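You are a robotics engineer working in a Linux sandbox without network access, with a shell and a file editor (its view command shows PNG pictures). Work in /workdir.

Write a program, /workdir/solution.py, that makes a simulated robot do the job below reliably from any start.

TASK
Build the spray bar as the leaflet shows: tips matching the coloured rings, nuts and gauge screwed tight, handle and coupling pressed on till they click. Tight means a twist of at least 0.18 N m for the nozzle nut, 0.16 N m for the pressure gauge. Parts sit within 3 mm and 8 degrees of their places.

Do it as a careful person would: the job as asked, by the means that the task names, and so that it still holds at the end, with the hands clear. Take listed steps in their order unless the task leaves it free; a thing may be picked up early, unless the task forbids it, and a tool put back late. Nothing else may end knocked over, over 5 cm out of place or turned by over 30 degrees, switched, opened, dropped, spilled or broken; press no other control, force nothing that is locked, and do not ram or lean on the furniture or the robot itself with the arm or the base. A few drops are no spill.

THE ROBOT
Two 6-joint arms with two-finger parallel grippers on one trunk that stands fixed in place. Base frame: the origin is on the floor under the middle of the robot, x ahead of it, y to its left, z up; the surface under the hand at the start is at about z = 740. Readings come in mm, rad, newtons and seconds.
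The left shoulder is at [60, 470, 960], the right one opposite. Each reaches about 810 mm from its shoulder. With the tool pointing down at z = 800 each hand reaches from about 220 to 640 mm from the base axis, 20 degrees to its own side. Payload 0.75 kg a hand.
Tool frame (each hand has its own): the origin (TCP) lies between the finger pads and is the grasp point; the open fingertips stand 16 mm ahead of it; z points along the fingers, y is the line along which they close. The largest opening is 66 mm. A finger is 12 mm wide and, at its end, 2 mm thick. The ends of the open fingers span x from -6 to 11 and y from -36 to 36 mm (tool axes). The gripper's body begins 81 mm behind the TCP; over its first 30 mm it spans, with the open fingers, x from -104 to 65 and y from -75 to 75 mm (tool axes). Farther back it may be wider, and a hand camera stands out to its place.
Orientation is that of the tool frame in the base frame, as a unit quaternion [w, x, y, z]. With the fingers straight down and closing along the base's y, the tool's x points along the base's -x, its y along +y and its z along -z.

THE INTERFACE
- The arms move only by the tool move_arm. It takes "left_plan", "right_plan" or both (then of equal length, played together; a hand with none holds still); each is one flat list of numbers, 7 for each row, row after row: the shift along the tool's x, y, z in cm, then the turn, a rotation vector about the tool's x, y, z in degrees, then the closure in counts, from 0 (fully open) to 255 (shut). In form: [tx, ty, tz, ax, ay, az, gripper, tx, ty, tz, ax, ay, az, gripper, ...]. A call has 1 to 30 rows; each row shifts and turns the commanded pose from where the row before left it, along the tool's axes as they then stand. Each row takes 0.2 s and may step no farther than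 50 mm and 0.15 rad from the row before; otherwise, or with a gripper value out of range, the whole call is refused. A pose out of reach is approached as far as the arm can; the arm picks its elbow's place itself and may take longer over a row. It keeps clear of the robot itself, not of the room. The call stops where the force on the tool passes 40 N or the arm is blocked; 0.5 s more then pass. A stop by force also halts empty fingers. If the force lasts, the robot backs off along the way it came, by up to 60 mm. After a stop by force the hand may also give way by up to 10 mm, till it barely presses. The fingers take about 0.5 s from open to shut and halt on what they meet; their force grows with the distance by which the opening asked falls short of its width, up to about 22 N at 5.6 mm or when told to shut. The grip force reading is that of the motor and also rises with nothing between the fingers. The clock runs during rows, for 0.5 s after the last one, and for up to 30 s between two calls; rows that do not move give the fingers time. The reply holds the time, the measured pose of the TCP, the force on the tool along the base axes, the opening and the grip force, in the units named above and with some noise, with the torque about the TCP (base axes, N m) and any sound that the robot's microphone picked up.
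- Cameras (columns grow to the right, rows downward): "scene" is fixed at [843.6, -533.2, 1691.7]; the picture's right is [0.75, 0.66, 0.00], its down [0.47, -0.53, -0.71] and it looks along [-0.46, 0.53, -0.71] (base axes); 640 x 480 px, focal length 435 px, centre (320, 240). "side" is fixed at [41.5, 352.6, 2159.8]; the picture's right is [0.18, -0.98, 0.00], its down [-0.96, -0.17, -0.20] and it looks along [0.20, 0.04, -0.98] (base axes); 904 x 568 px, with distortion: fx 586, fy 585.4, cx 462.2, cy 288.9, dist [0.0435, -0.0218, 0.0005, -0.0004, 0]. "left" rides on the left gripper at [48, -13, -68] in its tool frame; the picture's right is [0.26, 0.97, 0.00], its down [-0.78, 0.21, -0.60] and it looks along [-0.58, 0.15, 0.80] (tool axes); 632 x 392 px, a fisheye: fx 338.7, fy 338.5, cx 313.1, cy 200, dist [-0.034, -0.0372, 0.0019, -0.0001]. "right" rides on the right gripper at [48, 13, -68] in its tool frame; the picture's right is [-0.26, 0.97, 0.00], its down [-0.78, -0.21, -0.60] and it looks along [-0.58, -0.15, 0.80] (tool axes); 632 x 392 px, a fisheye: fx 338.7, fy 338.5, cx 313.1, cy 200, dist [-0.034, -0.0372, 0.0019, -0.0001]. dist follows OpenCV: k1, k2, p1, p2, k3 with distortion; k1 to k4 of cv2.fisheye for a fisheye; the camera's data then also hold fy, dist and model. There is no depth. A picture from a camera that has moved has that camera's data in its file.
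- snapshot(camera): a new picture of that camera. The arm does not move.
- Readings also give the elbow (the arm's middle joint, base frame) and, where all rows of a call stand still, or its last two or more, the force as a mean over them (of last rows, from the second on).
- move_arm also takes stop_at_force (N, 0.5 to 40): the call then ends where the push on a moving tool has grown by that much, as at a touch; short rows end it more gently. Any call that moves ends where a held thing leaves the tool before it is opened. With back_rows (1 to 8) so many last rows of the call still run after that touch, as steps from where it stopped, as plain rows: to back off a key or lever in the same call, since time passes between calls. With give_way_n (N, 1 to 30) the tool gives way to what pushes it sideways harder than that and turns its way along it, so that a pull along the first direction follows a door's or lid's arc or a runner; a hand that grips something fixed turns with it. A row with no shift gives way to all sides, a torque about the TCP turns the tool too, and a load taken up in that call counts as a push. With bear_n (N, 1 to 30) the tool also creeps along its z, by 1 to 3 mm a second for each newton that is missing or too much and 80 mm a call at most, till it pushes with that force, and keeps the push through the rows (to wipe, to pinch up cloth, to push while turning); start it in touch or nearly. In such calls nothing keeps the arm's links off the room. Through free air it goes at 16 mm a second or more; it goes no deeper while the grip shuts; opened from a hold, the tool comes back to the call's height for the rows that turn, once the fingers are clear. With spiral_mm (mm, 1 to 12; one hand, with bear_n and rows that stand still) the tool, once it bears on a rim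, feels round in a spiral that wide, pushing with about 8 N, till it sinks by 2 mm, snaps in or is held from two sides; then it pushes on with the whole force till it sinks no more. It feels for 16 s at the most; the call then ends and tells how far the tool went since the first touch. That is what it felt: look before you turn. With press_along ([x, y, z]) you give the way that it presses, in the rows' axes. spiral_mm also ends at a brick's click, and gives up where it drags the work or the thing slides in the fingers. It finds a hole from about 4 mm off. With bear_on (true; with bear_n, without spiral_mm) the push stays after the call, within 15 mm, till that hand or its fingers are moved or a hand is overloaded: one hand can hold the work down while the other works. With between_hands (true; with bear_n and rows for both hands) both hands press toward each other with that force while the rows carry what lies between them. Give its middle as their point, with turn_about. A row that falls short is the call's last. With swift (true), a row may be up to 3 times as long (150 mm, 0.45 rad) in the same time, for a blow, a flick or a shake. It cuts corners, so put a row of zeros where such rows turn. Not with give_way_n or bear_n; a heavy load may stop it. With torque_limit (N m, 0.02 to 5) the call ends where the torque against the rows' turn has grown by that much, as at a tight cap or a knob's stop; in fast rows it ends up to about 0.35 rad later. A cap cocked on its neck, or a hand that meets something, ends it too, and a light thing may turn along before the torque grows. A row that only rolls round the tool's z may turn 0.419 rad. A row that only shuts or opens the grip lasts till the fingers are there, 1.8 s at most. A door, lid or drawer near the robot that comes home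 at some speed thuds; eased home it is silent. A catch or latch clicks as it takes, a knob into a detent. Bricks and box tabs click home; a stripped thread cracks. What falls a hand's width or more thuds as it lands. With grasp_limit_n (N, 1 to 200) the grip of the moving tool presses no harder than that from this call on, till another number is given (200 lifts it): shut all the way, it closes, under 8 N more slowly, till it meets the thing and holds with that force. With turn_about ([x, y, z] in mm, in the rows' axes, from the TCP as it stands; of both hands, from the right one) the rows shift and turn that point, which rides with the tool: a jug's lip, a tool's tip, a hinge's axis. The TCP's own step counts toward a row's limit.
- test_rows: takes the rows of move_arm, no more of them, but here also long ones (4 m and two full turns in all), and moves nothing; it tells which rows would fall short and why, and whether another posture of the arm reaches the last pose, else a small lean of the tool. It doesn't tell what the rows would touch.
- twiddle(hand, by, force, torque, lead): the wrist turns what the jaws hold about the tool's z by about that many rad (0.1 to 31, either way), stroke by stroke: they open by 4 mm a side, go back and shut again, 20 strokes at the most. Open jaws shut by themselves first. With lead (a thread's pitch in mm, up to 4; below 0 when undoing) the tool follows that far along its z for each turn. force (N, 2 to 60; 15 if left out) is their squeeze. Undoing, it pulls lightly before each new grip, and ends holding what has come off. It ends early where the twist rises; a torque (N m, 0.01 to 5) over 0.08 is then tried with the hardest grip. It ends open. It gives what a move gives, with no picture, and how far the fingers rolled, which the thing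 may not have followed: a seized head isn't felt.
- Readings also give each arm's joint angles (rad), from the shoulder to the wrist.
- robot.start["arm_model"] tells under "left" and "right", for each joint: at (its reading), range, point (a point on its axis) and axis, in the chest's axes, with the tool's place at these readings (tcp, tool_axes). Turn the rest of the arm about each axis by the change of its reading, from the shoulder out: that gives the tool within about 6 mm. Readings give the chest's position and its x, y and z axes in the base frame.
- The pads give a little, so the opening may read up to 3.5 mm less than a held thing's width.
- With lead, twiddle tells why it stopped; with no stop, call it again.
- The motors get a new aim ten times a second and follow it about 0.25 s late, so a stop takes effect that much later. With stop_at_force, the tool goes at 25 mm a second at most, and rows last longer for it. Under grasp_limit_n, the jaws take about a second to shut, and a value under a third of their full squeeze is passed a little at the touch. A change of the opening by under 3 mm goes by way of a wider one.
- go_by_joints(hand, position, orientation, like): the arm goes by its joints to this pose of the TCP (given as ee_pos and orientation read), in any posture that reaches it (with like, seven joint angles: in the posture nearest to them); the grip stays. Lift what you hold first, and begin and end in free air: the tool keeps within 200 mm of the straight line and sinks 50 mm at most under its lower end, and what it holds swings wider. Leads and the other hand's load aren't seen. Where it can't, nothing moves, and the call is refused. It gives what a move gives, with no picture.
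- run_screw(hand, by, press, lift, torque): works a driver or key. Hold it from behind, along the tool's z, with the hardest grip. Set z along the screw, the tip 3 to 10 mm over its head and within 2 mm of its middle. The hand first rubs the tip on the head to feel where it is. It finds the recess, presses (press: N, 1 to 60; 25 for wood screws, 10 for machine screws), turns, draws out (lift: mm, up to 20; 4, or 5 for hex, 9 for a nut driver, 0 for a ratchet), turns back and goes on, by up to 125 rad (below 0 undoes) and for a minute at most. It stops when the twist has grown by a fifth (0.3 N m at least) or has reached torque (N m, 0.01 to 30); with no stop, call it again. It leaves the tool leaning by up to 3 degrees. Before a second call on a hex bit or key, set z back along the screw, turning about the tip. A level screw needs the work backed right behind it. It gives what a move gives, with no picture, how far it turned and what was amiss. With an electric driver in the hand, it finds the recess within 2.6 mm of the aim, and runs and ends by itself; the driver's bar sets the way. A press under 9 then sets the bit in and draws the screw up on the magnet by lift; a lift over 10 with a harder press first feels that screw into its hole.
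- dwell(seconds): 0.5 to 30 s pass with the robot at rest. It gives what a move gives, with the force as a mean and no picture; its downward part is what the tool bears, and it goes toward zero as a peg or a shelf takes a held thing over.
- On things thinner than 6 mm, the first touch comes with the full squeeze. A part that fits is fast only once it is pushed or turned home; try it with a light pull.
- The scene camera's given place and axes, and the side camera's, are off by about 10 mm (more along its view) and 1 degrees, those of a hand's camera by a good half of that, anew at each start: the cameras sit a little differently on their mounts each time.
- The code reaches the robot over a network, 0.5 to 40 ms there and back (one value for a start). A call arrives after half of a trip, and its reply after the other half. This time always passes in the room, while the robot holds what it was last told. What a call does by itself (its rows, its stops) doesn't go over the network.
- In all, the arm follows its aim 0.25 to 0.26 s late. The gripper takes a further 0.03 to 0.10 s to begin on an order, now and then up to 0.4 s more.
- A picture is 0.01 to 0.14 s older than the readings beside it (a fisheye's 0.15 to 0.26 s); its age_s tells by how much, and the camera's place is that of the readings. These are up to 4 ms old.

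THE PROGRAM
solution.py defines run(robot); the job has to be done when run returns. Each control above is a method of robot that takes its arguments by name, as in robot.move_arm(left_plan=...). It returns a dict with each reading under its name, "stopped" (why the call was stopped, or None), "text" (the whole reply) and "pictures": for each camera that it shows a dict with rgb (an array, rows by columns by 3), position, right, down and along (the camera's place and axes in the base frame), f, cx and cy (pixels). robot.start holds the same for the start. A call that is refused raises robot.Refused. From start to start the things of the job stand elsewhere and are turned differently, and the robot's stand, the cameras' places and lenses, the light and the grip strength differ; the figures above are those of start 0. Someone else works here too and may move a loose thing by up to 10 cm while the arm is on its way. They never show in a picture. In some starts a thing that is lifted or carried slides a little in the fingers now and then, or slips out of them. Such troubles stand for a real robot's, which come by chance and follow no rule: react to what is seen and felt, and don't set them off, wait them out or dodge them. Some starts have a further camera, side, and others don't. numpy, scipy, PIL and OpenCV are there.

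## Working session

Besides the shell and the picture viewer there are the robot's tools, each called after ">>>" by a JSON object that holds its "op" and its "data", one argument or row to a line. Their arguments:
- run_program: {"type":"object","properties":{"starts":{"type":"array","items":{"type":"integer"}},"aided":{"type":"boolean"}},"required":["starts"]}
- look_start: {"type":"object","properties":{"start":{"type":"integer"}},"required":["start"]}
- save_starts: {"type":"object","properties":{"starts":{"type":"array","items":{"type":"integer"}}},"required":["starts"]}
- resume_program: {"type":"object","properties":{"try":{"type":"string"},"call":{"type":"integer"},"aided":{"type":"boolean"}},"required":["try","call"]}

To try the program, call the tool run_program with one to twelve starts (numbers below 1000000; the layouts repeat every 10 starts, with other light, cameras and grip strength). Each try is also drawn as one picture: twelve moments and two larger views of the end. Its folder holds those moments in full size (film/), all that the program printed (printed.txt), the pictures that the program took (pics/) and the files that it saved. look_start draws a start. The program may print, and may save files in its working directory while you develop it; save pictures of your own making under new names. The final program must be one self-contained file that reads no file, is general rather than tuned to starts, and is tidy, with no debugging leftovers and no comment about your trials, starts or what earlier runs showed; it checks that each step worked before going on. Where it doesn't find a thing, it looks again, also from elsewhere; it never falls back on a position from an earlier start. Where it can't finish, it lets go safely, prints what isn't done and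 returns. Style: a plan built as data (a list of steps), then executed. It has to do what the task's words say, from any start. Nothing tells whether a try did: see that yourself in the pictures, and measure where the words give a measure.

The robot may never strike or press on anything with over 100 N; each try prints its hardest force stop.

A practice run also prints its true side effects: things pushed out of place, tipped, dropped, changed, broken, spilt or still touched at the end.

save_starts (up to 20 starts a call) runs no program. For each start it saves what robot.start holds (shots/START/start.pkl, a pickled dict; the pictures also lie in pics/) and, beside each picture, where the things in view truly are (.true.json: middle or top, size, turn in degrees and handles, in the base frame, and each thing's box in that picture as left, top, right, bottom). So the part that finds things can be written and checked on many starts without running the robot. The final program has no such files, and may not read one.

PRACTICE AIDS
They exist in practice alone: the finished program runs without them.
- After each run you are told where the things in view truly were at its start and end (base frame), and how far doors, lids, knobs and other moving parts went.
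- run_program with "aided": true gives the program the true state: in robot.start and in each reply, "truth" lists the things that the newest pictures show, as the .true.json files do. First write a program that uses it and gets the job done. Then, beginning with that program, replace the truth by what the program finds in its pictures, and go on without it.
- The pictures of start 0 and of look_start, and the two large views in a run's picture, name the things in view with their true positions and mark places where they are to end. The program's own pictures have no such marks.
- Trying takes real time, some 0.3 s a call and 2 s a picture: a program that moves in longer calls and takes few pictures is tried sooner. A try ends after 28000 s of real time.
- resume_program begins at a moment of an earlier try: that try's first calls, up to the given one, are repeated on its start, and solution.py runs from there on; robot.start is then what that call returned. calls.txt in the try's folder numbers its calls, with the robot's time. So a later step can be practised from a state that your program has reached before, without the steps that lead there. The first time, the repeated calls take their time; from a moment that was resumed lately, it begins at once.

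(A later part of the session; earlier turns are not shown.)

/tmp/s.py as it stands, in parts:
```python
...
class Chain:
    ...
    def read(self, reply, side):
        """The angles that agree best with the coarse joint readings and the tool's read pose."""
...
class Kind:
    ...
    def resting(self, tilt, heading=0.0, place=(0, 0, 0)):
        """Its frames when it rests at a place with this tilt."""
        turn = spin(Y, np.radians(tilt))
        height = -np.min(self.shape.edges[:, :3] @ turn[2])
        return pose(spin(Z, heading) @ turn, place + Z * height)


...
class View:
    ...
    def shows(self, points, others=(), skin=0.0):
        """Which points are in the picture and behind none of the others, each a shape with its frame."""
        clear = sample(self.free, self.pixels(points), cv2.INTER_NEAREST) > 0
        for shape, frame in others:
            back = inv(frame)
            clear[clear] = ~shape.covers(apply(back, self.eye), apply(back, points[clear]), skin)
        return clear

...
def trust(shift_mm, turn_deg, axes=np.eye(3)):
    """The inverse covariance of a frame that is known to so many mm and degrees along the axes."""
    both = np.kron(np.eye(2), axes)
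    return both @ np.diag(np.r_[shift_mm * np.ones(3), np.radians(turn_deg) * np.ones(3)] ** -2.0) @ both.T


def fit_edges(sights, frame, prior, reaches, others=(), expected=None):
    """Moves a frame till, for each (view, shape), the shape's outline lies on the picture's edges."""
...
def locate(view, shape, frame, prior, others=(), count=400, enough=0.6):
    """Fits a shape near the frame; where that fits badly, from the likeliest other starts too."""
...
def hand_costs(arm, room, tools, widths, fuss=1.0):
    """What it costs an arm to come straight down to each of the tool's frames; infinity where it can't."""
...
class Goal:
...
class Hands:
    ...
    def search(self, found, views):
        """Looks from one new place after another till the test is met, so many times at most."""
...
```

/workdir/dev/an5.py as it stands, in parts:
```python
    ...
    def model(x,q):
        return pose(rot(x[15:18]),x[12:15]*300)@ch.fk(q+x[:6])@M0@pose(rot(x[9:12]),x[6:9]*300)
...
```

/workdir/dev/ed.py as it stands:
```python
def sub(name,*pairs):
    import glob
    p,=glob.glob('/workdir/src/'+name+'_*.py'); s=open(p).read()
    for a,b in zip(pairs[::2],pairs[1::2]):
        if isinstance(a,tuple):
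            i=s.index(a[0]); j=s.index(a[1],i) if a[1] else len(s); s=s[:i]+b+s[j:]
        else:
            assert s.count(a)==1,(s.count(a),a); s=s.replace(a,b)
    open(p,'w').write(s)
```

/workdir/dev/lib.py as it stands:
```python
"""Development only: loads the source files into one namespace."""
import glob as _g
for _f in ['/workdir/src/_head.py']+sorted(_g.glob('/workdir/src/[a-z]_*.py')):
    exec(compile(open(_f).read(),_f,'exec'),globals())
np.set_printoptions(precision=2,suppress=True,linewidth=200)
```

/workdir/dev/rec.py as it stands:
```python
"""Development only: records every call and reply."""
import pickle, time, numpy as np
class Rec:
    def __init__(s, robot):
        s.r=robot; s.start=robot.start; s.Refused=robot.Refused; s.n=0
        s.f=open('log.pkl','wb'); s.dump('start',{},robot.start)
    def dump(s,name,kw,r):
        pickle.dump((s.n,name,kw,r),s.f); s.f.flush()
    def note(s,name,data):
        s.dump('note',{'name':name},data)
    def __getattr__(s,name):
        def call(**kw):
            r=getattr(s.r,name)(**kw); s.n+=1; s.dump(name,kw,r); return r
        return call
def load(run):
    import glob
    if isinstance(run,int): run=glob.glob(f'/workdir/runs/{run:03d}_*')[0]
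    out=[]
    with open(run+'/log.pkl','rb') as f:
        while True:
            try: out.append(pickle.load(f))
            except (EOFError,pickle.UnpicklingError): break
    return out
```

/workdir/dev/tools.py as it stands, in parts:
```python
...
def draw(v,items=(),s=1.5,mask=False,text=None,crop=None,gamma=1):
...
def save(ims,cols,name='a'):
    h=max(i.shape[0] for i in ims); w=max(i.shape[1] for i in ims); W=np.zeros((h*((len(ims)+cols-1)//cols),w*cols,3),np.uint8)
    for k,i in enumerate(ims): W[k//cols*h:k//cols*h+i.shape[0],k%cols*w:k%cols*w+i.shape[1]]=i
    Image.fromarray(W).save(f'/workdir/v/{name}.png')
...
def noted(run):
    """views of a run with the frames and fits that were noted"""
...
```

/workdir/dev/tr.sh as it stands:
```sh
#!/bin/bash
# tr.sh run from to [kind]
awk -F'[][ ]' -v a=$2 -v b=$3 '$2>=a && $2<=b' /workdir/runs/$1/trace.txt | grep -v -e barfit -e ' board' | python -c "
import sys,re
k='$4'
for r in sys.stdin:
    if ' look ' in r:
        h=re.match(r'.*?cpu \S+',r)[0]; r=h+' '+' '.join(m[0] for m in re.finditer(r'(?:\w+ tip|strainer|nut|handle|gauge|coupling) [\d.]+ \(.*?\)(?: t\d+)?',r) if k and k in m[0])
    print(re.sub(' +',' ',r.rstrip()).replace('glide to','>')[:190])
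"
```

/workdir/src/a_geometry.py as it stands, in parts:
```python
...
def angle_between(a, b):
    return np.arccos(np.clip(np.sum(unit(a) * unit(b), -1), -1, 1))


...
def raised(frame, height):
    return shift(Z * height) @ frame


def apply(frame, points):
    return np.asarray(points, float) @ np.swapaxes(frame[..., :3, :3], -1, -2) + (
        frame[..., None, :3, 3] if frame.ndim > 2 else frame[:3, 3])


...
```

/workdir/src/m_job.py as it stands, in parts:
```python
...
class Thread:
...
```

View /workdir/runs/024_start46/film.png

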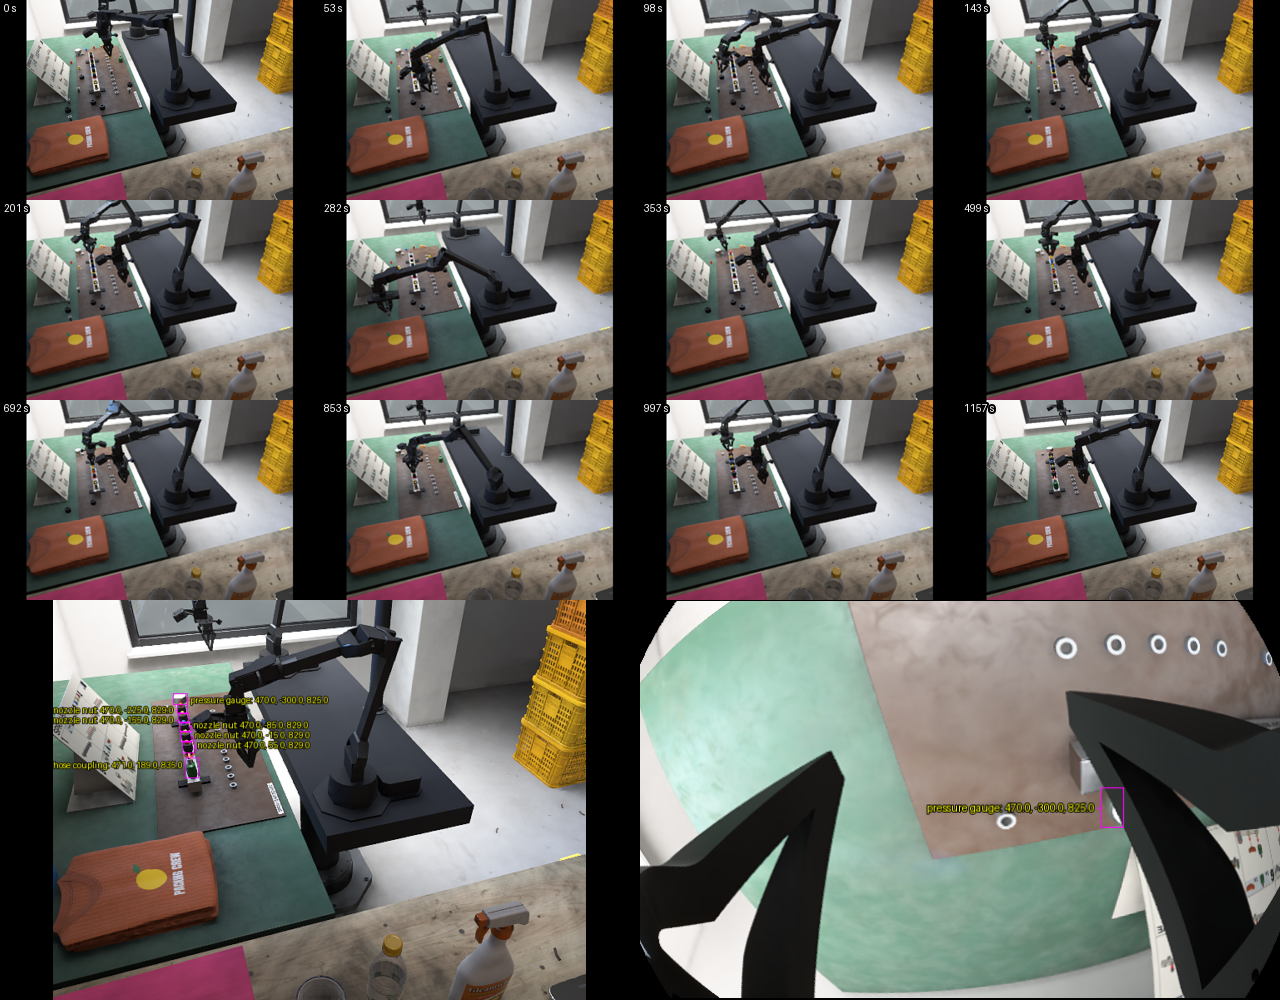

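```bash
cd /workdir; bash dev/tr.sh 024_start40 105 154 | cut -c1-170
```

```text
[105 185s] look right bar (0.1 -0.2 0.6) 0.08 cpu 0.1
[105 185s] mounted strainer (0.6 0.9 82.4) 0.62/56 (0.7 1.0 85.0) tilt 0.8
[105 185s] STEP put a strainer in nozzle 4
[105 185s] route strainer (-88.5 278.2 28.9) left cost 1.2 goals 1 cpu 0.5
[106 190s] go right (-139.1 -345.2 242.7) lean 2 miss (-0.9 1.2 1.5) q [0.15 1.63 1.88 0. 1.32 0.15]
[107 192s] go left (-82.2 275.1 95.8) lean 20 miss (3.8 0.7 3.0) q [-0.65 0.73 1.17 -0.11 1.48 -0.13]
[108 192s] look left bar (0.4 -0.1 0.5) 0.25 cpu 0.8
[109 194s] > (-89.2 279.4 71.6) miss (-0.6 0.1 -0.4) Fz 4.1 w 33.1
[110 196s] > (-89.2 279.4 34.6) miss (-0.5 0.7 -1.1) Fz 2.8 w 33.1
[111 197s] > (-89.2 279.4 26.6) miss (1.3 -1.7 1.9) Fz 2.7 w 33.1
[112 198s] closed 17.2 32.8 (-87.0 277.6 28.3)
[113 200s] > (-87.0 277.6 68.3) miss (-0.6 1.3 -2.3) Fz -6.8 w 17.2
[114 205s] go left (-7.9 74.4 137.0) lean 20 miss (-1.6 3.7 -3.0) q [-0.9 0.53 0.67 0.11 1.13 2.73]
[115 205s] load (5.7 -0.6 13.4) change (1.4 -0.6 -1.6) (0.1 -4.0 0.2) wide 0.49/40
[115 205s] look left bar (-0.2 -0.4 0.0) -0.02 cpu 0.2
[116 206s] > (-1.9 69.9 114.4) miss (0.5 -2.7 1.5) Fz -1.9 w 17.2
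[117 208s] > (-1.9 69.9 106.4) miss (0.4 -0.3 0.6) Fz 3.8 w 17.2
[118 209s] > (-1.9 69.9 97.9) miss (0.9 0.1 7.1) Fz 9.0 w 17.2
[119 210s] > (-0.9 70.0 125.0) miss (-0.7 -0.6 0.2) Fz -6.9 w 17.2
[120 212s] go left (-9.5 74.6 134.3) lean 24 miss (-0.5 -0.4 0.3) q [-0.91 0.58 0.79 0.15 0.99 2.69]
[121 212s] load (5.5 -0.8 13.1) change (-0.2 -0.2 -0.3) (-0.2 -5.2 -0.4) wide 0.47/41
[121 212s] look left bar (-0.4 -0.5 -0.0) -0.00 cpu 0.1
[122 214s] > (-1.3 69.3 114.0) miss (-0.2 0.3 -1.3) Fz -2.7 w 17.2
[123 215s] > (-1.3 69.3 106.0) miss (0.1 -0.6 1.8) Fz 4.1 w 17.2
[124 217s] > (-1.3 69.3 97.5) miss (0.7 -1.1 8.0) Fz 8.9 w 17.2
[125 218s] > (-0.6 68.3 125.5) miss (2.2 0.6 -0.3) Fz -6.1 w 17.2
[126 220s] go left (-10.0 74.7 133.1) lean 29 miss (0.1 3.2 -1.4) q [-0.92 0.64 0.93 0.23 0.83 2.62]
[127 220s] load (5.5 -0.5 13.0) change (0.0 0.2 -0.0) (0.0 -0.2 0.1) wide 0.46/40
[127 220s] look left bar (-0.3 -0.4 -0.0) 0.00 cpu 0.2
[128 221s] > (0.1 69.6 114.0) miss (0.5 -2.3 3.8) Fz 1.3 w 17.2
[129 223s] > (0.1 69.6 106.0) miss (0.6 1.0 -0.5) Fz 5.4 w 17.2
[130 224s] > (0.1 69.6 97.5) miss (2.4 -1.8 8.4) Fz 5.8 w 17.2
[131 226s] > (0.1 69.6 94.5) miss (3.9 -2.8 11.0) Fz 12.2 w 17.2
[132 227s] > (4.0 66.7 125.5) miss (-2.9 -2.9 -3.2) Fz -6.3 w 17.2
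[133 229s] go left (-9.9 75.0 133.0) lean 29 miss (-1.4 1.3 -1.2) q [-0.92 0.63 0.92 0.23 0.85 2.62]
[134 229s] load (5.3 -0.2 12.7) change (-0.2 0.3 -0.3) (-0.0 -2.2 -0.0) wide 0.51/37
[134 229s] look left bar (-0.2 -0.4 -0.0) 0.01 cpu 0.2
[135 230s] > (-1.9 69.7 113.8) miss (0.6 -1.0 1.4) Fz -2.2 w 17.2
[136 232s] > (-1.9 69.7 105.8) miss (0.2 -0.4 2.3) Fz 3.1 w 17.2
[137 233s] > (-1.9 69.7 97.3) miss (0.4 -1.1 7.7) Fz 11.0 w 17.2
[138 234s] > (-1.5 68.6 125.0) miss (0.1 -1.1 -2.2) Fz -6.4 w 17.2
[139 236s] go left (-9.8 75.3 132.4) lean 32 miss (-1.0 2.8 -2.4) q [-0.92 0.66 0.98 0.27 0.77 2.57]
[140 236s] load (5.2 -0.0 12.9) change (-0.1 0.2 0.2) (-0.0 -1.1 -0.0) wide 0.40/37
[140 236s] look left bar (-0.3 -0.4 0.0) -0.00 cpu 0.1
[141 238s] > (-0.5 71.0 114.0) miss (1.1 -2.1 3.4) Fz -3.3 w 17.2
[142 239s] > (-0.5 71.0 106.0) miss (0.6 -0.0 1.1) Fz 3.4 w 17.2
[143 240s] > (-0.5 71.0 97.5) miss (1.6 -0.6 7.8) Fz 9.8 w 17.2
[144 242s] > (1.1 70.4 125.3) miss (-0.5 -0.5 -0.9) Fz -6.4 w 17.2
[145 244s] go left (-9.8 75.5 132.4) lean 33 miss (0.5 -0.0 2.3) q [-0.93 0.67 0.99 0.29 0.75 2.56]
[146 244s] load (5.8 -0.3 12.5) change (0.6 -0.2 -0.4) (0.2 4.8 0.4) wide 0.53/42
[146 244s] look left bar (-0.1 -0.3 0.1) 0.01 cpu 0.2
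[147 245s] > (-1.2 68.6 113.6) miss (1.0 0.6 -0.1) Fz 0.6 w 17.2
[148 246s] > (-1.2 68.6 105.6) miss (-0.9 0.5 -0.8) Fz 3.6 w 17.2
[149 248s] > (-1.2 68.6 97.1) miss (0.3 1.4 -0.7) Fz 5.8 w 17.2
[150 250s] > (-1.2 68.6 79.6) miss (1.0 0.9 2.1) Fz 6.8 w 17.2
[153 254s] > (0.6 69.0 127.8) miss (0.2 -0.3 -1.4) Fz -6.4 w 33.1
[154 254s] look left bar (-0.2 -0.4 0.0) -0.02 cpu 0.1
[154 254s] mounted strainer (0.6 70.0 82.4) 0.59/46 (0.6 69.7 82.1) tilt 1.5
[154 254s] STEP put a strainer in nozzle 5
[154 254s] route strainer (72.3 246.0 28.5) left cost 0.3 goals 1 cpu 0.3
```

```bash
cd /workdir; for r in 024_start40 024_start46; do python - $r <<'EOF'
import sys,re
cur=None
for l in open('/workdir/runs/%s/trace.txt'%sys.argv[1]):
    if 'STEP tighten' in l: print('\n'+l.split('STEP')[1].strip(),end=': ')
    m=re.search(r'stroke q5 (\S+) twist (\S+).* w (\S+)',l)
    if m: print(('|' if float(m[3])>40 and abs(float(m[3])-49)>2 else m[2].replace('0.','.')),end=' ')
EOF
done
```

```text
tighten the nut on nozzle 1: .08 | .01 | .01 .02 .02 -.01 .00 -.01 .08 .21 .26 .60 
tighten the nut on nozzle 2: .05 | .07 | .03 -.01 .06 .03 -.01 .02 .04 .29 .58 
tighten the nut on nozzle 3: .04 | .06 | .03 -.02 .04 .07 .01 .05 .00 .09 .27 .62 
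tighten the nut on nozzle 4: -.01 | .09 | .07 | -.08 | -.11 | -.11 -.08 -.05 -.08 -.01 .02 .07 | .07 .41 
tighten the nut on nozzle 5: -.00 | .00 | .02 | -.03 | -.01 -.00 .04 .03 .07 .08 .11 .09 | .38 
tighten the gauge: .06 | .05 | .12 .13 .14 .11 .14 .09 .08 .01 .01 .02 .09 .06 .10 .01 | .01 .09 .02 .02 .06 .05 .10 .25 .65 
tighten the nut on nozzle 1: .02 | .05 | .08 .07 .07 .11 .12 .12 .16 .36 
tighten the nut on nozzle 2: .05 | .04 | -.01 -.01 -.02 .10 .11 .08 .15 .33 
tighten the nut on nozzle 3: .08 | .06 | .08 .06 .00 .01 .05 .05 .09 .28 .56 
tighten the nut on nozzle 4: .04 | .03 | .03 | -.10 | -.04 | -.06 -.08 -.02 -.03 -.04 .04 .08 | .12 .35 
tighten the nut on nozzle 5: .02 | .06 | .04 .00 .04 .04 .04 .02 .10 .25 .19 .52 
tighten the gauge: .04 | .01 | .02 .03 .02 .01 .01 .09 .09 .07 .02 .08 .13 .14 .13 .10 .09 | -.03 .05 .04 .07 -.01 .10 .26 .46 
```

```bash
cd /workdir/dev; grep -c crack ../runs/024_start4?/trace.txt; cat > u10.py <<'EOF'
from tools import *
V=noted(sys.argv[1]); ims=[]
for n in map(int,sys.argv[2:]):
    v=next(v for v in V if v.n==n); s,f=v.items[1]; v.free=v.lens
    ims+=[draw(v,[],s=2.6,crop=(f[:3,3]-Z*8,60),gamma=.7),draw(v,[(s,f)],s=2.6,crop=(f[:3,3]-Z*8,60),text=str(n),gamma=.7)]
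save(ims,4)
EOF
python u10.py 024_start40 115 121 127 134 140 146
```

```text
../runs/024_start40/trace.txt:0
../runs/024_start46/trace.txt:0
```

View /workdir/v/a.png

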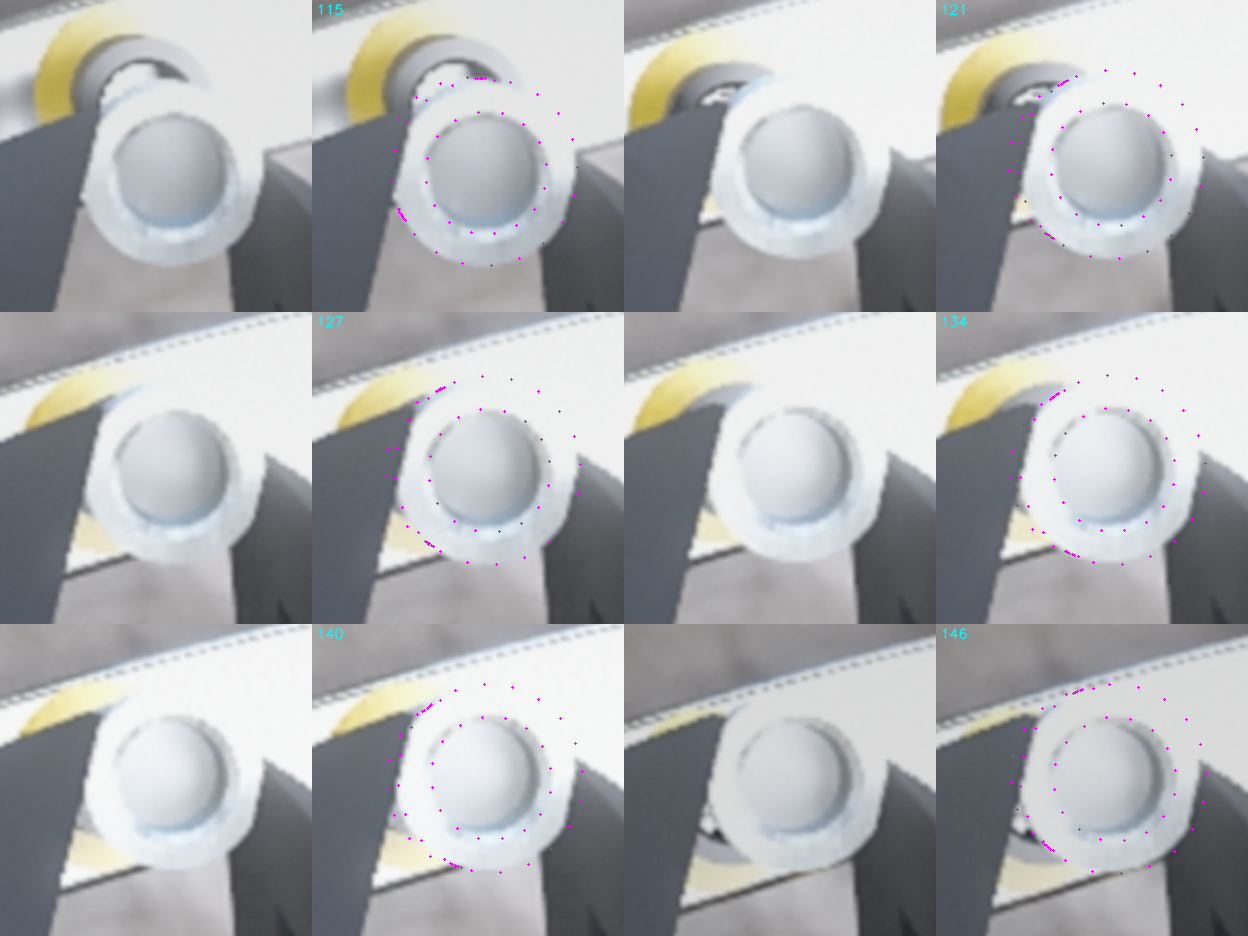

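```bash
cd /workdir; python - <<'EOF'
import re,glob,numpy as np,collections
rows=collections.defaultdict(list)
for run in ['020_start*','021_*','023_*','024_*']:
  for d in glob.glob('runs/'+run):
    try: L=open(d+'/trace.txt').read().splitlines()
    except: continue
    kind=None;k=0
    for i,l in enumerate(L):
        m=re.search(r'route (.*?) \(',l)
        if m: kind=m[1].split()[-1]
        if 'closed' in l: k=0
        m=re.search(r' go .*lean (\d+).*q \[(.*)\]',l)
        if m: lean=int(m[1]); q5=float(m[2].split()[5])
        m=re.search(r'\[(\d+).*load \((.*?)\) change \((.*?)\) \((.*?)\) wide (\S+)/',l)
        if m:
            c=[float(x) for x in m[3].split()]; t=[float(x) for x in m[4].split()]
            rows[kind].append((k,lean,q5,c,t,float(m[5]),d[5:]+':'+m[1])); k+=1
for kind,R in rows.items():
    for first in (1,0):
        S=[r for r in R if (r[0]==0)==first]
        if not S: continue
        c=np.array([r[3] for r in S]); t=np.array([r[4] for r in S])
        print(kind,'first' if first else 'later',len(S),'shift',np.median(c,0).round(1),c.std(0).round(1),'tilt',np.median(t,0).round(1),t.std(0).round(1),'score %.2f'%np.mean([r[5] for r in S]))
    print('   ',[(r[6][2:],r[0],r[1],round(r[2]),r[3][0],r[3][2],r[4][1]) for r in R if abs(r[4][1])>3])
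EOF
```

```text
tip first 20 shift [-0.2 -0.2  0.3] [1.  0.2 1. ] tilt [-0.1  1.5  0. ] [0.4 1.9 0.4] score 0.66
    [('3_start42:201', 0, 0, -2, -1.2, 2.4, 3.5), ('3_start42:264', 0, 60, -3, 3.4, -2.7, 4.7), ('4_start46:250', 0, 15, -3, 0.6, 0.9, 3.6), ('4_start40:46', 0, 30, 2, -0.3, 2.0, -3.9)]
nut first 22 shift [ 0.2  0.1 -1. ] [0.4 0.2 0.5] tilt [-0.1  0.4  0. ] [0.3 0.4 0.3] score 0.55
nut later 8 shift [ 0.1  0.  -0.1] [0.3 0.1 0.3] tilt [0. 0. 0.] [0.2 1.5 0.2] score 0.54
    [('3_start43:406', 1, 35, 0, 0.3, -0.5, 3.9)]
gauge first 5 shift [-0.2  0.   0.3] [0.4 0.1 1. ] tilt [-0.5  0.4  0. ] [0.6 0.5 0.2] score 0.58
    []
coupling first 9 shift [ 0.   0.  -0.2] [0.5 0.1 0.8] tilt [0.1 0.4 0. ] [0.2 0.3 0.1] score 0.58
coupling later 4 shift [ 0.  0. -0.] [0.  0.  0.1] tilt [0. 0. 0.] [0.  0.  0.1] score 0.58
    []
handle first 8 shift [-0.2  0.  -0.6] [0.6 0.1 0.6] tilt [ 0.1 -0.6  0. ] [0.6 2.9 0.6] score 0.62
handle later 2 shift [-0.  0.  0.] [0. 0. 0.] tilt [0.  0.2 0. ] [0.2 0.  0.1] score 0.62
    [('4_start46:654', 0, 50, -2, -0.3, -1.7, -8.6)]
strainer first 38 shift [0.  0.  0.1] [1.3 0.3 1.7] tilt [ 0.  -0.1  0. ] [0.7 1.7 0.9] score 0.51
strainer later 21 shift [-0.1  0.   0.1] [0.6 0.2 0.4] tilt [0. 0. 0.] [0.3 4.8 0.8] score 0.49
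    [('1_start33:48', 0, 25, 1, -4.3, 6.1, 3.1), ('1_start33:154', 1, 15, 3, -2.1, 1.0, -19.8), ('1_start33:191', 6, 39, 3, 0.4, -0.2, 6.7), ('1_start32:67', 0, 25, 0, -3.8, 3.8, 5.5), ('3_start43:49', 0, 25, 0, -1.6, 5.1, 3.7), ('3_start43:107', 0, 35, 3, -3.0, 4.5, 3.1), ('3_start43:125', 0, 20, 3, 1.3, -1.9, -3.9), ('4_start40:115', 0, 20, 3, 1.4, -1.6, -4.0), ('4_start40:121', 1, 24, 3, -0.2, -0.3, -5.2), ('4_start40:146', 5, 33, 3, 0.6, -0.4, 4.8)]
```

```bash
cd /workdir/dev; cat > e36.py <<'EOF'
from ed import sub
sub('k',
'''def likenesses(''','''def obliqueness(eye):
    """How well the tilt of a part shows from a place in its frame: 0 along its axis, 1 from well to one side."""
    return np.interp(angle_between(eye, Z), (0.25, 0.49), (0, 1))


def likenesses(''',
'''        return goal.rest + hand_costs(arm, room, goal.frames[:, None] @ self.grasps, self.widths, 1 + goal.seat)
''','''        costs = goal.rest + hand_costs(arm, room, goal.frames[:, None] @ self.grasps, self.widths, 1 + goal.seat)
        blind = 1 - obliqueness((self.grasps @ arm.model.mount)[:, :3, 3])
        return costs + goal.seat * blind * self.kind.foot / 18
''',
'''    return [Goal(np.concatenate([kind.resting(tilt, headings, spot + Z * drop) @ turns for spot in spots]).reshape(-1, 4, 4),
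                 min(tilt / 5, 7) + drop / 2) for tilt in (0, 9, 17, *kind.rests) for drop in (0, 4, 8)]
''','''    return [Goal(raised(np.array([kind.resting(tilt, headings, spot) @ turns for spot in spots]), drop).reshape(-1, 4, 4),
                 min(tilt / 5, 7) + drop / 2) for tilt in (0, 9, 17, *kind.rests) for drop in (0, 4, 8)]
''')
sub('l',
'''        fit = fit_edges([(view, shape)], frame, trust((1.2, 0.3, 0.7), (0.7, 2, 1.5), axes), (8, 6, 4, 3, 2, 1.5))
        slid = locate(view, shape, frame, trust((3, 0.3, 4), (1.5, 12, 3), axes), count=1500, enough=1)
''','''        tilt = 0.5 + 1.5 * obliqueness(apply(inv(frame), view.eye))
        fit = fit_edges([(view, shape)], frame, trust((1.2, 0.3, 0.7), (0.7, tilt, 1.5), axes), (8, 6, 4, 3, 2, 1.5))
        slid = locate(view, shape, frame, trust((3, 0.3, 4), (1.5, 3 * tilt ** 2, 3), axes), count=1500, enough=1)
''')
sub('m',
'''    step: float             # the angle between two readings of the torque
''','',
'max(thread.free - turned, thread.step))','max(thread.free - turned, (0.44 - max(twists[-1], 0)) / 1.6))',
'Thread(4, 11.4, 0.3, 0.2, 200)','Thread(4, 11.4, 0.29, 200)',
'Thread(3, 12.8, 0.28, 0.3, 17)','Thread(3, 12.8, 0.27, 17)')
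EOF
python e36.py; sed -n '/def tighten/,/^def make_plan/p' ../src/m_job.py
```

```text
    def tighten(self, seat, thread):
        """Turns a part stroke by stroke, pushing it onto its thread, till the wrist feels that it is tight."""
        bench, kind, width = self.bench, seat.kind, seat.kind.grips[0][0]
        frame = seat.frame(bench.bar)
        arm, start, sweep = best_stroke(self.arms, Room(bench.bodies(), frame[:3, 3]), kind, frame)
        if not arm:
            raise Trouble(f"no hand can turn the {kind.name}")
        arm.intent = start
        self.travel(arm, raised(start, 45), opening_for(width))
        axis = seat.frame(self.look(arm, stock=False)[1])[:3, 3]
        start = shift(axis - frame[:3, 3]) @ start
        plumb = start[2, 2] < -0.995

        def arc(first, last, push=0.0, lead=0.0):
            angles = np.linspace(first, last, 3 + int(abs(last - first) / 0.05))[1:]
            return arm.model.angles(np.array([raised(turned_about(axis, spin(Z, -angle)) @ start, -push - lead * angle)
                                              for angle in angles]))

        self.come_down(arm, start, 2.0)
        turned, twists, tight = 0.0, [0.0] * 5, False
        while not tight:
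            if turned > 2 * thread.free + 6:
                raise Trouble(f"the {kind.name} does not get tight")
            if turned:
                self.check(arm, arm.follow(arc(angle, 0), 2.8 if plumb else 1.2, swift=True))
            self.check(arm, arm.close(thread.squeeze))
            if not -4.5 < arm.opening - width < 1.5:
                raise Trouble(f"the fingers did not close on the {kind.name} as they should")
            angle, push = 0.0, 3 - arm.miss(start)[2]
            while not tight and angle < sweep - 0.05:
                step = min(sweep - angle, max(thread.free - turned, (0.44 - max(twists[-1], 0)) / 1.6))
                self.check(arm, arm.follow(arc(angle, angle + step, push, 0.25), 1.6 if plumb else 1.0, gain=0,
                                           way=Arm.PUSHING if plumb else None, swift=True))
                angle, turned, twists = angle + step, turned + step, twists[1:] + [arm.twist]
                tight = twists[-1] > thread.torque or np.mean(twists) > thread.torque - 0.05
            self.check(arm, arm.release(opening_for(width)))
        self.rise(arm, 45)
        self._mount(seat, seat.frame(np.eye(4), seat.rest - thread.sink))


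def make_plan(job):
```

>>> {"op": "run_program", "data": {
  "starts": [41,44]
}}

```text
start 41: the program ran to its end; ended at 553 s after 326 calls; force stops 0; side effects: none; picture: runs/025_start41/film.png
truly, at the start (base frame, mm): nozzle strainer middle [398.0, 362.0, 764.0], turned 109.0 degrees; red spray tip middle [616.0, 7.0, 759.0], turned 15.0 degrees; nozzle strainer middle [399.0, 459.0, 756.0], turned 32.0 degrees; yellow spray tip middle [353.0, -351.0, 759.0], turned -123.0 degrees; nozzle strainer middle [438.0, 7.0, 764.0], turned 101.0 degrees; blue spray tip middle [318.0, -190.0, 759.0], turned -80.0 degrees; nozzle strainer middle [342.0, 270.0, 764.0], turned -167.0 degrees; yellow spray tip middle [423.0, -35.0, 759.0], turned -20.0 degrees; nozzle strainer middle [596.0, 213.0, 764.0], turned -70.0 degrees; red spray tip middle [392.0, -97.0, 759.0], turned -23.0 degrees; nozzle nut middle [675.0, 178.0, 752.0], turned 45.0 degrees; nozzle nut middle [432.0, 302.0, 760.0], turned -144.0 degrees; nozzle nut middle [357.0, 95.0, 760.0], turned -19.0 degrees; nozzle nut middle [695.0, 256.0, 752.0], turned 89.0 degrees; nozzle nut middle [523.0, 378.0, 760.0], turned -177.0 degrees; pressure gauge middle [589.0, -481.0, 771.0], turned 81.0 degrees
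truly, at the end (base frame, mm): nozzle strainer middle [503.0, -83.0, 818.0], turned -130.0 degrees; red spray tip middle [613.0, 7.0, 759.0], turned 11.0 degrees; nozzle strainer middle [497.0, -14.0, 818.0], turned 103.0 degrees; yellow spray tip middle [510.0, -151.0, 840.0], turned -106.0 degrees; nozzle strainer middle [516.0, -223.0, 818.0], turned 77.0 degrees; blue spray tip middle [503.0, -82.0, 840.0], turned -25.0 degrees; nozzle strainer middle [510.0, -152.0, 818.0], turned 121.0 degrees; yellow spray tip middle [497.0, -14.0, 840.0], turned 62.0 degrees; nozzle strainer middle [491.0, 56.0, 818.0], turned -98.0 degrees; red spray tip middle [516.0, -223.0, 840.0], turned -41.0 degrees; nozzle nut middle [675.0, 178.0, 752.0], turned 45.0 degrees; nozzle nut middle [432.0, 302.0, 760.0], turned -144.0 degrees; nozzle nut middle [357.0, 95.0, 760.0], turned -19.0 degrees; nozzle nut middle [695.0, 256.0, 752.0], turned 89.0 degrees; nozzle nut middle [523.0, 378.0, 760.0], turned -177.0 degrees; pressure gauge middle [589.0, -481.0, 771.0], turned 81.0 degrees
put the matching tip in nozzle 1: the fingers did not close on the red tip as they should
put the matching tip in nozzle 5: the fingers did not close on the red tip as they should
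put the matching tip in nozzle 5: the fingers did not close on the red tip as they should
put the matching tip in nozzle 5: the fingers did not close on the red tip as they should
put the matching tip in nozzle 5: the fingers did not close on the red tip as they should
put the matching tip in nozzle 5: the fingers did not close on the red tip as they should
put the matching tip in nozzle 5: the fingers did not close on the red tip as they should
put the matching tip in nozzle 5: the fingers did not close on the red tip as they should
put the matching tip in nozzle 5: the red tip is not as it was seen before
left: 15 real 772 s

start 44: the program ran to its end; ended at 787 s after 434 calls; force stops 0; side effects: none; picture: runs/025_start44/film.png
truly, at the start (base frame, mm): nozzle strainer middle [315.0, 4.0, 764.0], turned 10.0 degrees; red spray tip middle [625.0, -156.0, 759.0], turned -142.0 degrees; nozzle strainer middle [607.0, 412.0, 764.0], turned -50.0 degrees; yellow spray tip middle [396.0, -342.0, 759.0], turned -36.0 degrees; nozzle strainer middle [615.0, 286.0, 764.0], turned -35.0 degrees; blue spray tip middle [489.0, -501.0, 748.0], turned 172.0 degrees; nozzle strainer middle [369.0, -41.0, 764.0], turned -131.0 degrees; yellow spray tip middle [686.0, -323.0, 751.0], turned -90.0 degrees; nozzle strainer middle [356.0, 350.0, 764.0], turned -54.0 degrees; red spray tip middle [359.0, 81.0, 759.0], turned 48.0 degrees; nozzle nut middle [329.0, 195.0, 760.0], turned -136.0 degrees; nozzle nut middle [481.0, 387.0, 760.0], turned -165.0 degrees; nozzle nut middle [385.0, 34.0, 760.0], turned 8.0 degrees; nozzle nut middle [698.0, 313.0, 752.0], turned -115.0 degrees; nozzle nut middle [329.0, 249.0, 760.0], turned 80.0 degrees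; pressure gauge middle [618.0, -307.0, 771.0], turned 101.0 degrees
truly, at the end (base frame, mm): nozzle strainer middle [520.0, -175.0, 818.0], turned -8.0 degrees; red spray tip middle [625.0, -156.0, 759.0], turned -142.0 degrees; nozzle strainer middle [521.0, 34.0, 818.0], turned -91.0 degrees; yellow spray tip middle [520.0, -104.0, 840.0], turned -11.0 degrees; nozzle strainer middle [521.0, 104.0, 818.0], turned -60.0 degrees; blue spray tip middle [489.0, -119.0, 756.0], turned 49.0 degrees; nozzle strainer middle [520.0, -104.0, 818.0], turned -142.0 degrees; yellow spray tip middle [686.0, -323.0, 751.0], turned -90.0 degrees; nozzle strainer middle [520.0, -35.0, 818.0], turned 134.0 degrees; red spray tip middle [520.0, -175.0, 840.0], turned 22.0 degrees; nozzle nut middle [329.0, 195.0, 760.0], turned -136.0 degrees; nozzle nut middle [481.0, 387.0, 760.0], turned -165.0 degrees; nozzle nut middle [385.0, 34.0, 760.0], turned 8.0 degrees; nozzle nut middle [698.0, 313.0, 752.0], turned -115.0 degrees; nozzle nut middle [329.0, 249.0, 760.0], turned 80.0 degrees; pressure gauge middle [618.0, -307.0, 771.0], turned 101.0 degrees
put the matching tip in nozzle 3: the fingers did not close on the blue tip as they should
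put the matching tip in nozzle 3: the blue tip is not as it was seen before
put the matching tip in nozzle 3: no blue tip is to be seen
put the matching tip in nozzle 3: no blue tip is to be seen
put the matching tip in nozzle 3: no blue tip is to be seen
put the matching tip in nozzle 3: no blue tip is to be seen
put the matching tip in nozzle 3: no blue tip is to be seen
put the matching tip in nozzle 3: no blue tip is to be seen
left: 17 real 1210 s
```

```bash
cd /workdir; python dev/sum.py 025_start41 025_start44 | cut -c1-900
```

```text
== 025_start41

0 0s find the bar and read its rings:
15 28s lay out the parts: g g g g g g g make_room ('red tip', '(96.1 91.5 7.5)') slide_bar g c39.8
36 85s strainer 1: R(-82,92)0.7 g g15 c17.8 g ok 0.73 t0.9
60 124s strainer 2: L(-178,355)4.0 g g c17.6 g g R(-214,65)0.0 g g c18.0 g ok 0.71 t2.5
96 184s strainer 3: L(-123,446)4.3 g g39 c18.0 g40 ok 0.67 t1.9
114 215s strainer 4: L(-121,544)1.7 g24 c17.6 g25 ok 0.75 t0.6
134 247s strainer 5: L(76,298)0.4 g c18.3 g g g13 ok 0.71 t1.1
167 290s tip 1: R(-127,-12)0.4 g g c17.4 !!the fingers did not close on the red tip as they should[176] R(-128,-12)0.4 g c11.4 g ok 0.81 t0.9
196 335s tip 2: R(-167,-266)0.0 g c11.7 g ok 0.73 t0.9
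213 358s tip 3: R(-202,-105)0.3 g c11.7 g ok 0.76 t0.2
229 382s tip 4: R(-98,49)1.2 g20 c11.7 g20 ok 0.64 t0.1
245 405s tip 5: L(97,93)10.1 g g45 c17.4 !!the fingers did not close on the red tip as they should[254] L(97,91)9.0 g45 c17.4 !!the fingers did not close on the red tip as they should[266] L(95,92)13.1 make_room ('red tip', '(95.2 91.6 7.2)') g45 c17.6 !!the fingers did not close on the red tip as they should[275] L(97,91)14.6 make_room ('red tip', '(97.1 91.4 7.0)') g45 c17.4 !!the fingers did not close on the red tip as they should[284] L(97,92)16.1 make_room ('red tip', '(96.8 91.8 7.0)') g46 c17.4 !!the fingers did not close on the red tip as they should[293] L(96,92)17.7 make_room ('red tip', '(95.9 92.0 6.9)') g46 !!the fingers did not close on the red tip as they should[308] L(95,91)19.2 make_room ('red tip', '(94.9 90.7 6.7)') g46 c17.4 !!the fingers did not close on the red tip as they should[321] L(95,91)20.7 make_room ('red tip', '(95.3 91.2 6.6)') g46 !!the red tip is not as 
== 025_start44

0 0s find the bar and read its rings:
13 23s lay out the parts: g g g g g g g g g g g g g g
39 96s strainer 1: g g g R(-205,39)0.1 g g c17.6 g ok 0.70 t0.9
70 156s strainer 2: R(-151,-6)0.3 g c17.8 g ok 0.76 t0.7
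87 182s strainer 3: L(-163,385)3.0 g g30 c17.8 g30 ok 0.82 t2.4
119 230s strainer 4: L(87,447)1.2 g21 c17.8 g20 g20 ok 0.74 t0.9
149 272s strainer 5: L(95,321)0.3 g c17.8 g ok 0.77 t1.1
169 299s tip 1: R(-161,116)1.4 g g20 c11.6 g20 ok 0.68 t0.9
186 325s tip 2: g R(-124,-308)0.3 g c11.6 g ok 0.70 t0.5
213 364s tip 3: R(-30,-463)8.1 g43 c0.0 !!the fingers did not close on the blue tip as they should[221] R(-31,-462)11.0 g45 !!the blue tip is not as it was seen before[224] g g13 g g g g g g g g g g g g g g g g !!no blue tip is to be seen[260] g g g13 g g g g g g g g g g g g g g !!no blue tip is to be seen[294] g g16 g g g g13 g g15 g g g g g g13 g g g g g !!no blue tip is to be seen[330] g g g g13 g g13 g g g14 g g g g g g g g !!no blue tip is to be seen[364] g g g g g g g g g g g g g g g g18 g !!no blue tip is to be seen[399] g15 g g g g g g g14 g g g g13 g g g g g !!no blue tip is to be seen[433] END g
```

```bash
cd /workdir; bash dev/tr.sh 025_start44 213 232 | cut -c1-200; bash dev/tr.sh 025_start41 167 177 | cut -c1-200; bash dev/tr.sh 025_start41 245 276 | cut -c1-200
```

```text
[213 364s] look right bar (0.5 0.1 -0.0) -0.02 cpu 0.1
[213 364s] mounted yellow tip (0.3 -69.4 88.1) 0.70/59 (0.5 -69.0 89.2) tilt 0.5
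[213 364s] STEP put the matching tip in nozzle 3
[213 364s] route blue tip (-30.2 -462.9 0.7) right cost 8.1 goals 7 cpu 1.6
[214 370s] go right (-29.2 -481.9 90.2) lean 43 miss (1.2 0.6 -1.7) q [-0.4 0.68 1.29 0.71 1.45 0.84]
[215 370s] look right bar (0.5 0.1 -0.0) -0.02 cpu 1.1
[216 373s] > (-30.5 -467.4 41.5) miss (1.1 0.3 0.7) Fz 4.1 w 26.6
[217 374s] > (-30.5 -467.4 4.5) miss (-0.9 -0.1 -0.3) Fz 4.1 w 26.6
[218 376s] > (-30.5 -467.4 -3.5) miss (0.3 -0.5 0.3) Fz 5.6 w 26.4
[219 376s] closed 0.0 22.1 (-29.6 -467.3 -3.3)
[221 379s] TROUBLE the fingers did not close on the blue tip as they should
[222 380s] > (-29.7 -466.5 41.9) miss (-1.9 0.8 -2.8) Fz -6.8 w 27.0
[222 380s] route blue tip (-31.0 -461.7 1.2) right cost 11.0 goals 11 cpu 2.3
[223 384s] go right (-29.5 -480.9 89.4) lean 45 miss (1.5 -0.7 2.4) q [-0.4 0.67 1.26 0.73 1.48 0.82]
[224 384s] look right bar (0.5 0.1 -0.0) -0.02 cpu 0.6
[224 384s] TROUBLE the blue tip is not as it was seen before
[225 387s] > (-28.9 -467.9 127.4) miss (-0.8 0.2 -1.3) Fz -5.9 w 27.0
[226 390s] go right (40.8 -381.5 178.8) lean 7 miss (0.2 -0.1 1.7) q [0.05 0.71 0.83 0.13 1.59 0.86]
[227 390s] look right bar (0.5 0.1 -0.0) -0.02 cpu 0.6
[228 393s] go right (-7.7 -337.4 204.2) lean 13 miss (-1.3 0.7 -2.8) q [0.13 0.85 1.01 0.2 1.61 0.89]
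[229 393s] look right bar (0.5 0.1 -0.0) -0.02 cpu 0.2
[230 396s] go right (-14.9 -173.8 217.2) lean 4 miss (1.0 1.5 2.2) q [ 0.53 0.78 0.81 -0.02 1.55 0.89]
[231 396s] look right bar (-0.0 -0.0 -0.5) 0.11 cpu 1.2
[232 400s] go right (-189.1 -394.6 243.4) lean 3 miss (1.0 1.0 -1.3) q [ 0.15 1.62 1.88 -0. 1.32 0.15]
[167 290s] look left bar (-16.4 1.7 0.0) 5.65 cpu 0.1
[167 290s] mounted strainer (0.1 140.3 82.4) 0.71/56 (-30.1 141.5 84.2) tilt 1.1
[167 290s] STEP put the matching tip in nozzle 1
[167 290s] route red tip (-127.4 -12.3 7.0) right cost 0.4 goals 1 cpu 0.5
[168 293s] go left (-188.3 518.9 243.0) lean 6 miss (3.7 -0.0 -2.6) q [-0.14 1.62 1.88 -0.01 1.3 -0.14]
[169 297s] go right (-128.6 -9.2 106.0) lean 1 miss (-4.6 -2.0 -6.2) q [ 0.9 0.74 1.15 -0.11 1.15 -1.07]
[170 297s] look right bar (-16.8 2.1 -0.0) 5.60 cpu 0.3
[171 299s] > (-127.8 -11.7 56.5) miss (-0.1 1.6 0.3) Fz 4.4 w 26.8
[172 300s] > (-127.8 -11.7 19.5) miss (1.3 -1.6 0.1) Fz 4.5 w 26.8
[173 302s] > (-127.8 -11.7 11.5) miss (-1.5 -1.0 -2.4) Fz 3.9 w 26.8
[174 303s] closed 17.4 32.8 (-128.9 -11.6 8.9)
[176 305s] TROUBLE the fingers did not close on the red tip as they should
[177 307s] > (-129.0 -11.4 54.6) miss (1.2 1.0 1.3) Fz -6.2 w 31.2
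[177 307s] route red tip (-127.8 -11.7 6.5) right cost 0.4 goals 1 cpu 0.5
[245 405s] look right bar (-16.2 2.3 -0.6) 5.69 cpu 0.1
[245 405s] mounted yellow tip (-0.1 69.3 88.1) 0.64/58 (-22.9 70.8 89.2) tilt 0.1
[245 405s] STEP put the matching tip in nozzle 5
[245 405s] route red tip (96.7 92.8 7.3) left cost 10.1 goals 11 cpu 2.2
[246 410s] go right (-190.2 -341.4 242.7) lean 5 miss (5.5 1.0 -0.9) q [0.14 1.61 1.87 0.01 1.31 0.13]
[247 413s] go left (36.3 150.9 104.5) lean 45 miss (-9.6 1.3 -3.5) q [-0.63 0.67 1.22 -0.38 0.31 0.33]
[248 413s] look left bar (-16.6 3.4 1.0) 5.61 cpu 0.9
[249 416s] > (98.6 88.9 58.1) miss (6.3 1.8 4.4) Fz 1.7 w 27.1
[250 417s] > (98.6 88.9 21.1) miss (0.3 -0.6 -0.7) Fz 3.6 w 27.1
[251 418s] > (98.6 88.9 13.1) miss (0.8 -0.6 0.4) Fz 5.7 w 27.1
[252 419s] closed 17.4 32.3 (99.4 88.2 13.5)
[254 422s] TROUBLE the fingers did not close on the red tip as they should
[255 424s] > (98.2 87.4 58.6) miss (-1.8 -1.0 -3.0) Fz -6.3 w 31.5
[255 424s] route red tip (97.1 90.8 7.1) left cost 9.0 goals 7 cpu 1.6
[256 427s] go left (40.9 154.1 104.5) lean 45 miss (-0.3 3.3 -10.3) q [-0.58 0.63 1.17 -0.65 0.35 0.67]
[257 427s] look left bar (-17.4 2.9 0.7) 5.11 cpu 0.4
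[258 429s] > (96.9 89.9 58.2) miss (0.1 -3.4 12.8) Fz 2.8 w 27.5
[259 431s] > (96.9 89.9 21.2) miss (2.5 -3.8 4.5) Fz 4.4 w 27.5
[260 433s] > (96.9 89.9 13.2) miss (-3.3 2.0 -5.5) Fz 2.3 w 27.5
[261 434s] > (96.9 89.9 28.2) miss (-0.6 0.1 -1.2) Fz -7.6 w 27.5
[262 435s] > (96.9 89.9 21.2) miss (1.5 -1.6 2.8) Fz 4.1 w 27.5
[263 436s] > (96.9 89.9 13.2) miss (-0.1 1.2 -0.8) Fz 3.7 w 27.5
[264 437s] closed 17.4 33.2 (96.9 90.9 12.1)
[266 440s] TROUBLE the fingers did not close on the red tip as they should
[267 441s] > (97.9 89.7 59.1) miss (2.1 0.6 2.5) Fz -7.1 w 31.2
[267 441s] route red tip (95.2 91.6 7.2) left cost 13.1 goals 11 cpu 2.2
[267 441s] make_room ('red tip', '(95.2 91.6 7.2)')
[268 446s] go left (34.7 151.9 104.4) lean 45 miss (-4.3 1.6 -13.7) q [-0.61 0.64 1.21 -0.49 0.29 0.44]
[269 446s] look left bar (-15.1 2.8 0.7) 6.08 cpu 0.6
[270 448s] > (98.9 89.7 58.1) miss (1.5 -0.8 12.9) Fz 1.6 w 27.3
[271 450s] > (98.9 89.7 21.1) miss (0.0 -2.7 4.0) Fz 4.4 w 27.3
[272 451s] > (98.9 89.7 13.1) miss (0.7 1.0 -2.8) Fz 4.6 w 27.3
[273 452s] closed 17.6 32.6 (99.0 90.7 10.4)
[275 454s] TROUBLE the fingers did not close on the red tip as they should
[276 456s] > (98.1 90.9 53.9) miss (-0.1 1.6 -4.1) Fz -7.7 w 32.6
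[276 456s] route red tip (97.1 91.4 7.0) left cost 14.6 goals 11 cpu 2.5
[276 456s] make_room ('red tip', '(97.1 91.4 7.0)')
```

```bash
cd /workdir/dev; cat > u11.py <<'EOF'
from tools import *
V=noted('025_start44'); ims=[]
for v in V:
    if 213<=v.n<=226:
        v.free=v.lens; ims.append(draw(v,v.items[1:],s=1,text=str(v.n),gamma=.7))
P=np.array([-31,-84,8.]); c=[v for v in V if v.n>224 and v.shows(P[None])[0]]
c=sorted(c,key=lambda v:norm(v.eye-P))[:40:5]
ims2=[draw(v,[],s=2,crop=(P,39),text='%d d%.0f'%(v.n,norm(v.eye-P)),gamma=.7) for v in c]
W=np.zeros((392,632,3),np.uint8)
for k,i in enumerate(ims2): W[k//4*158:k//4*158+156,k%4*158:k%4*158+156]=i[:156,:156]
save(ims+[W],2)
EOF
python u11.py
```

```text
(no output)
```

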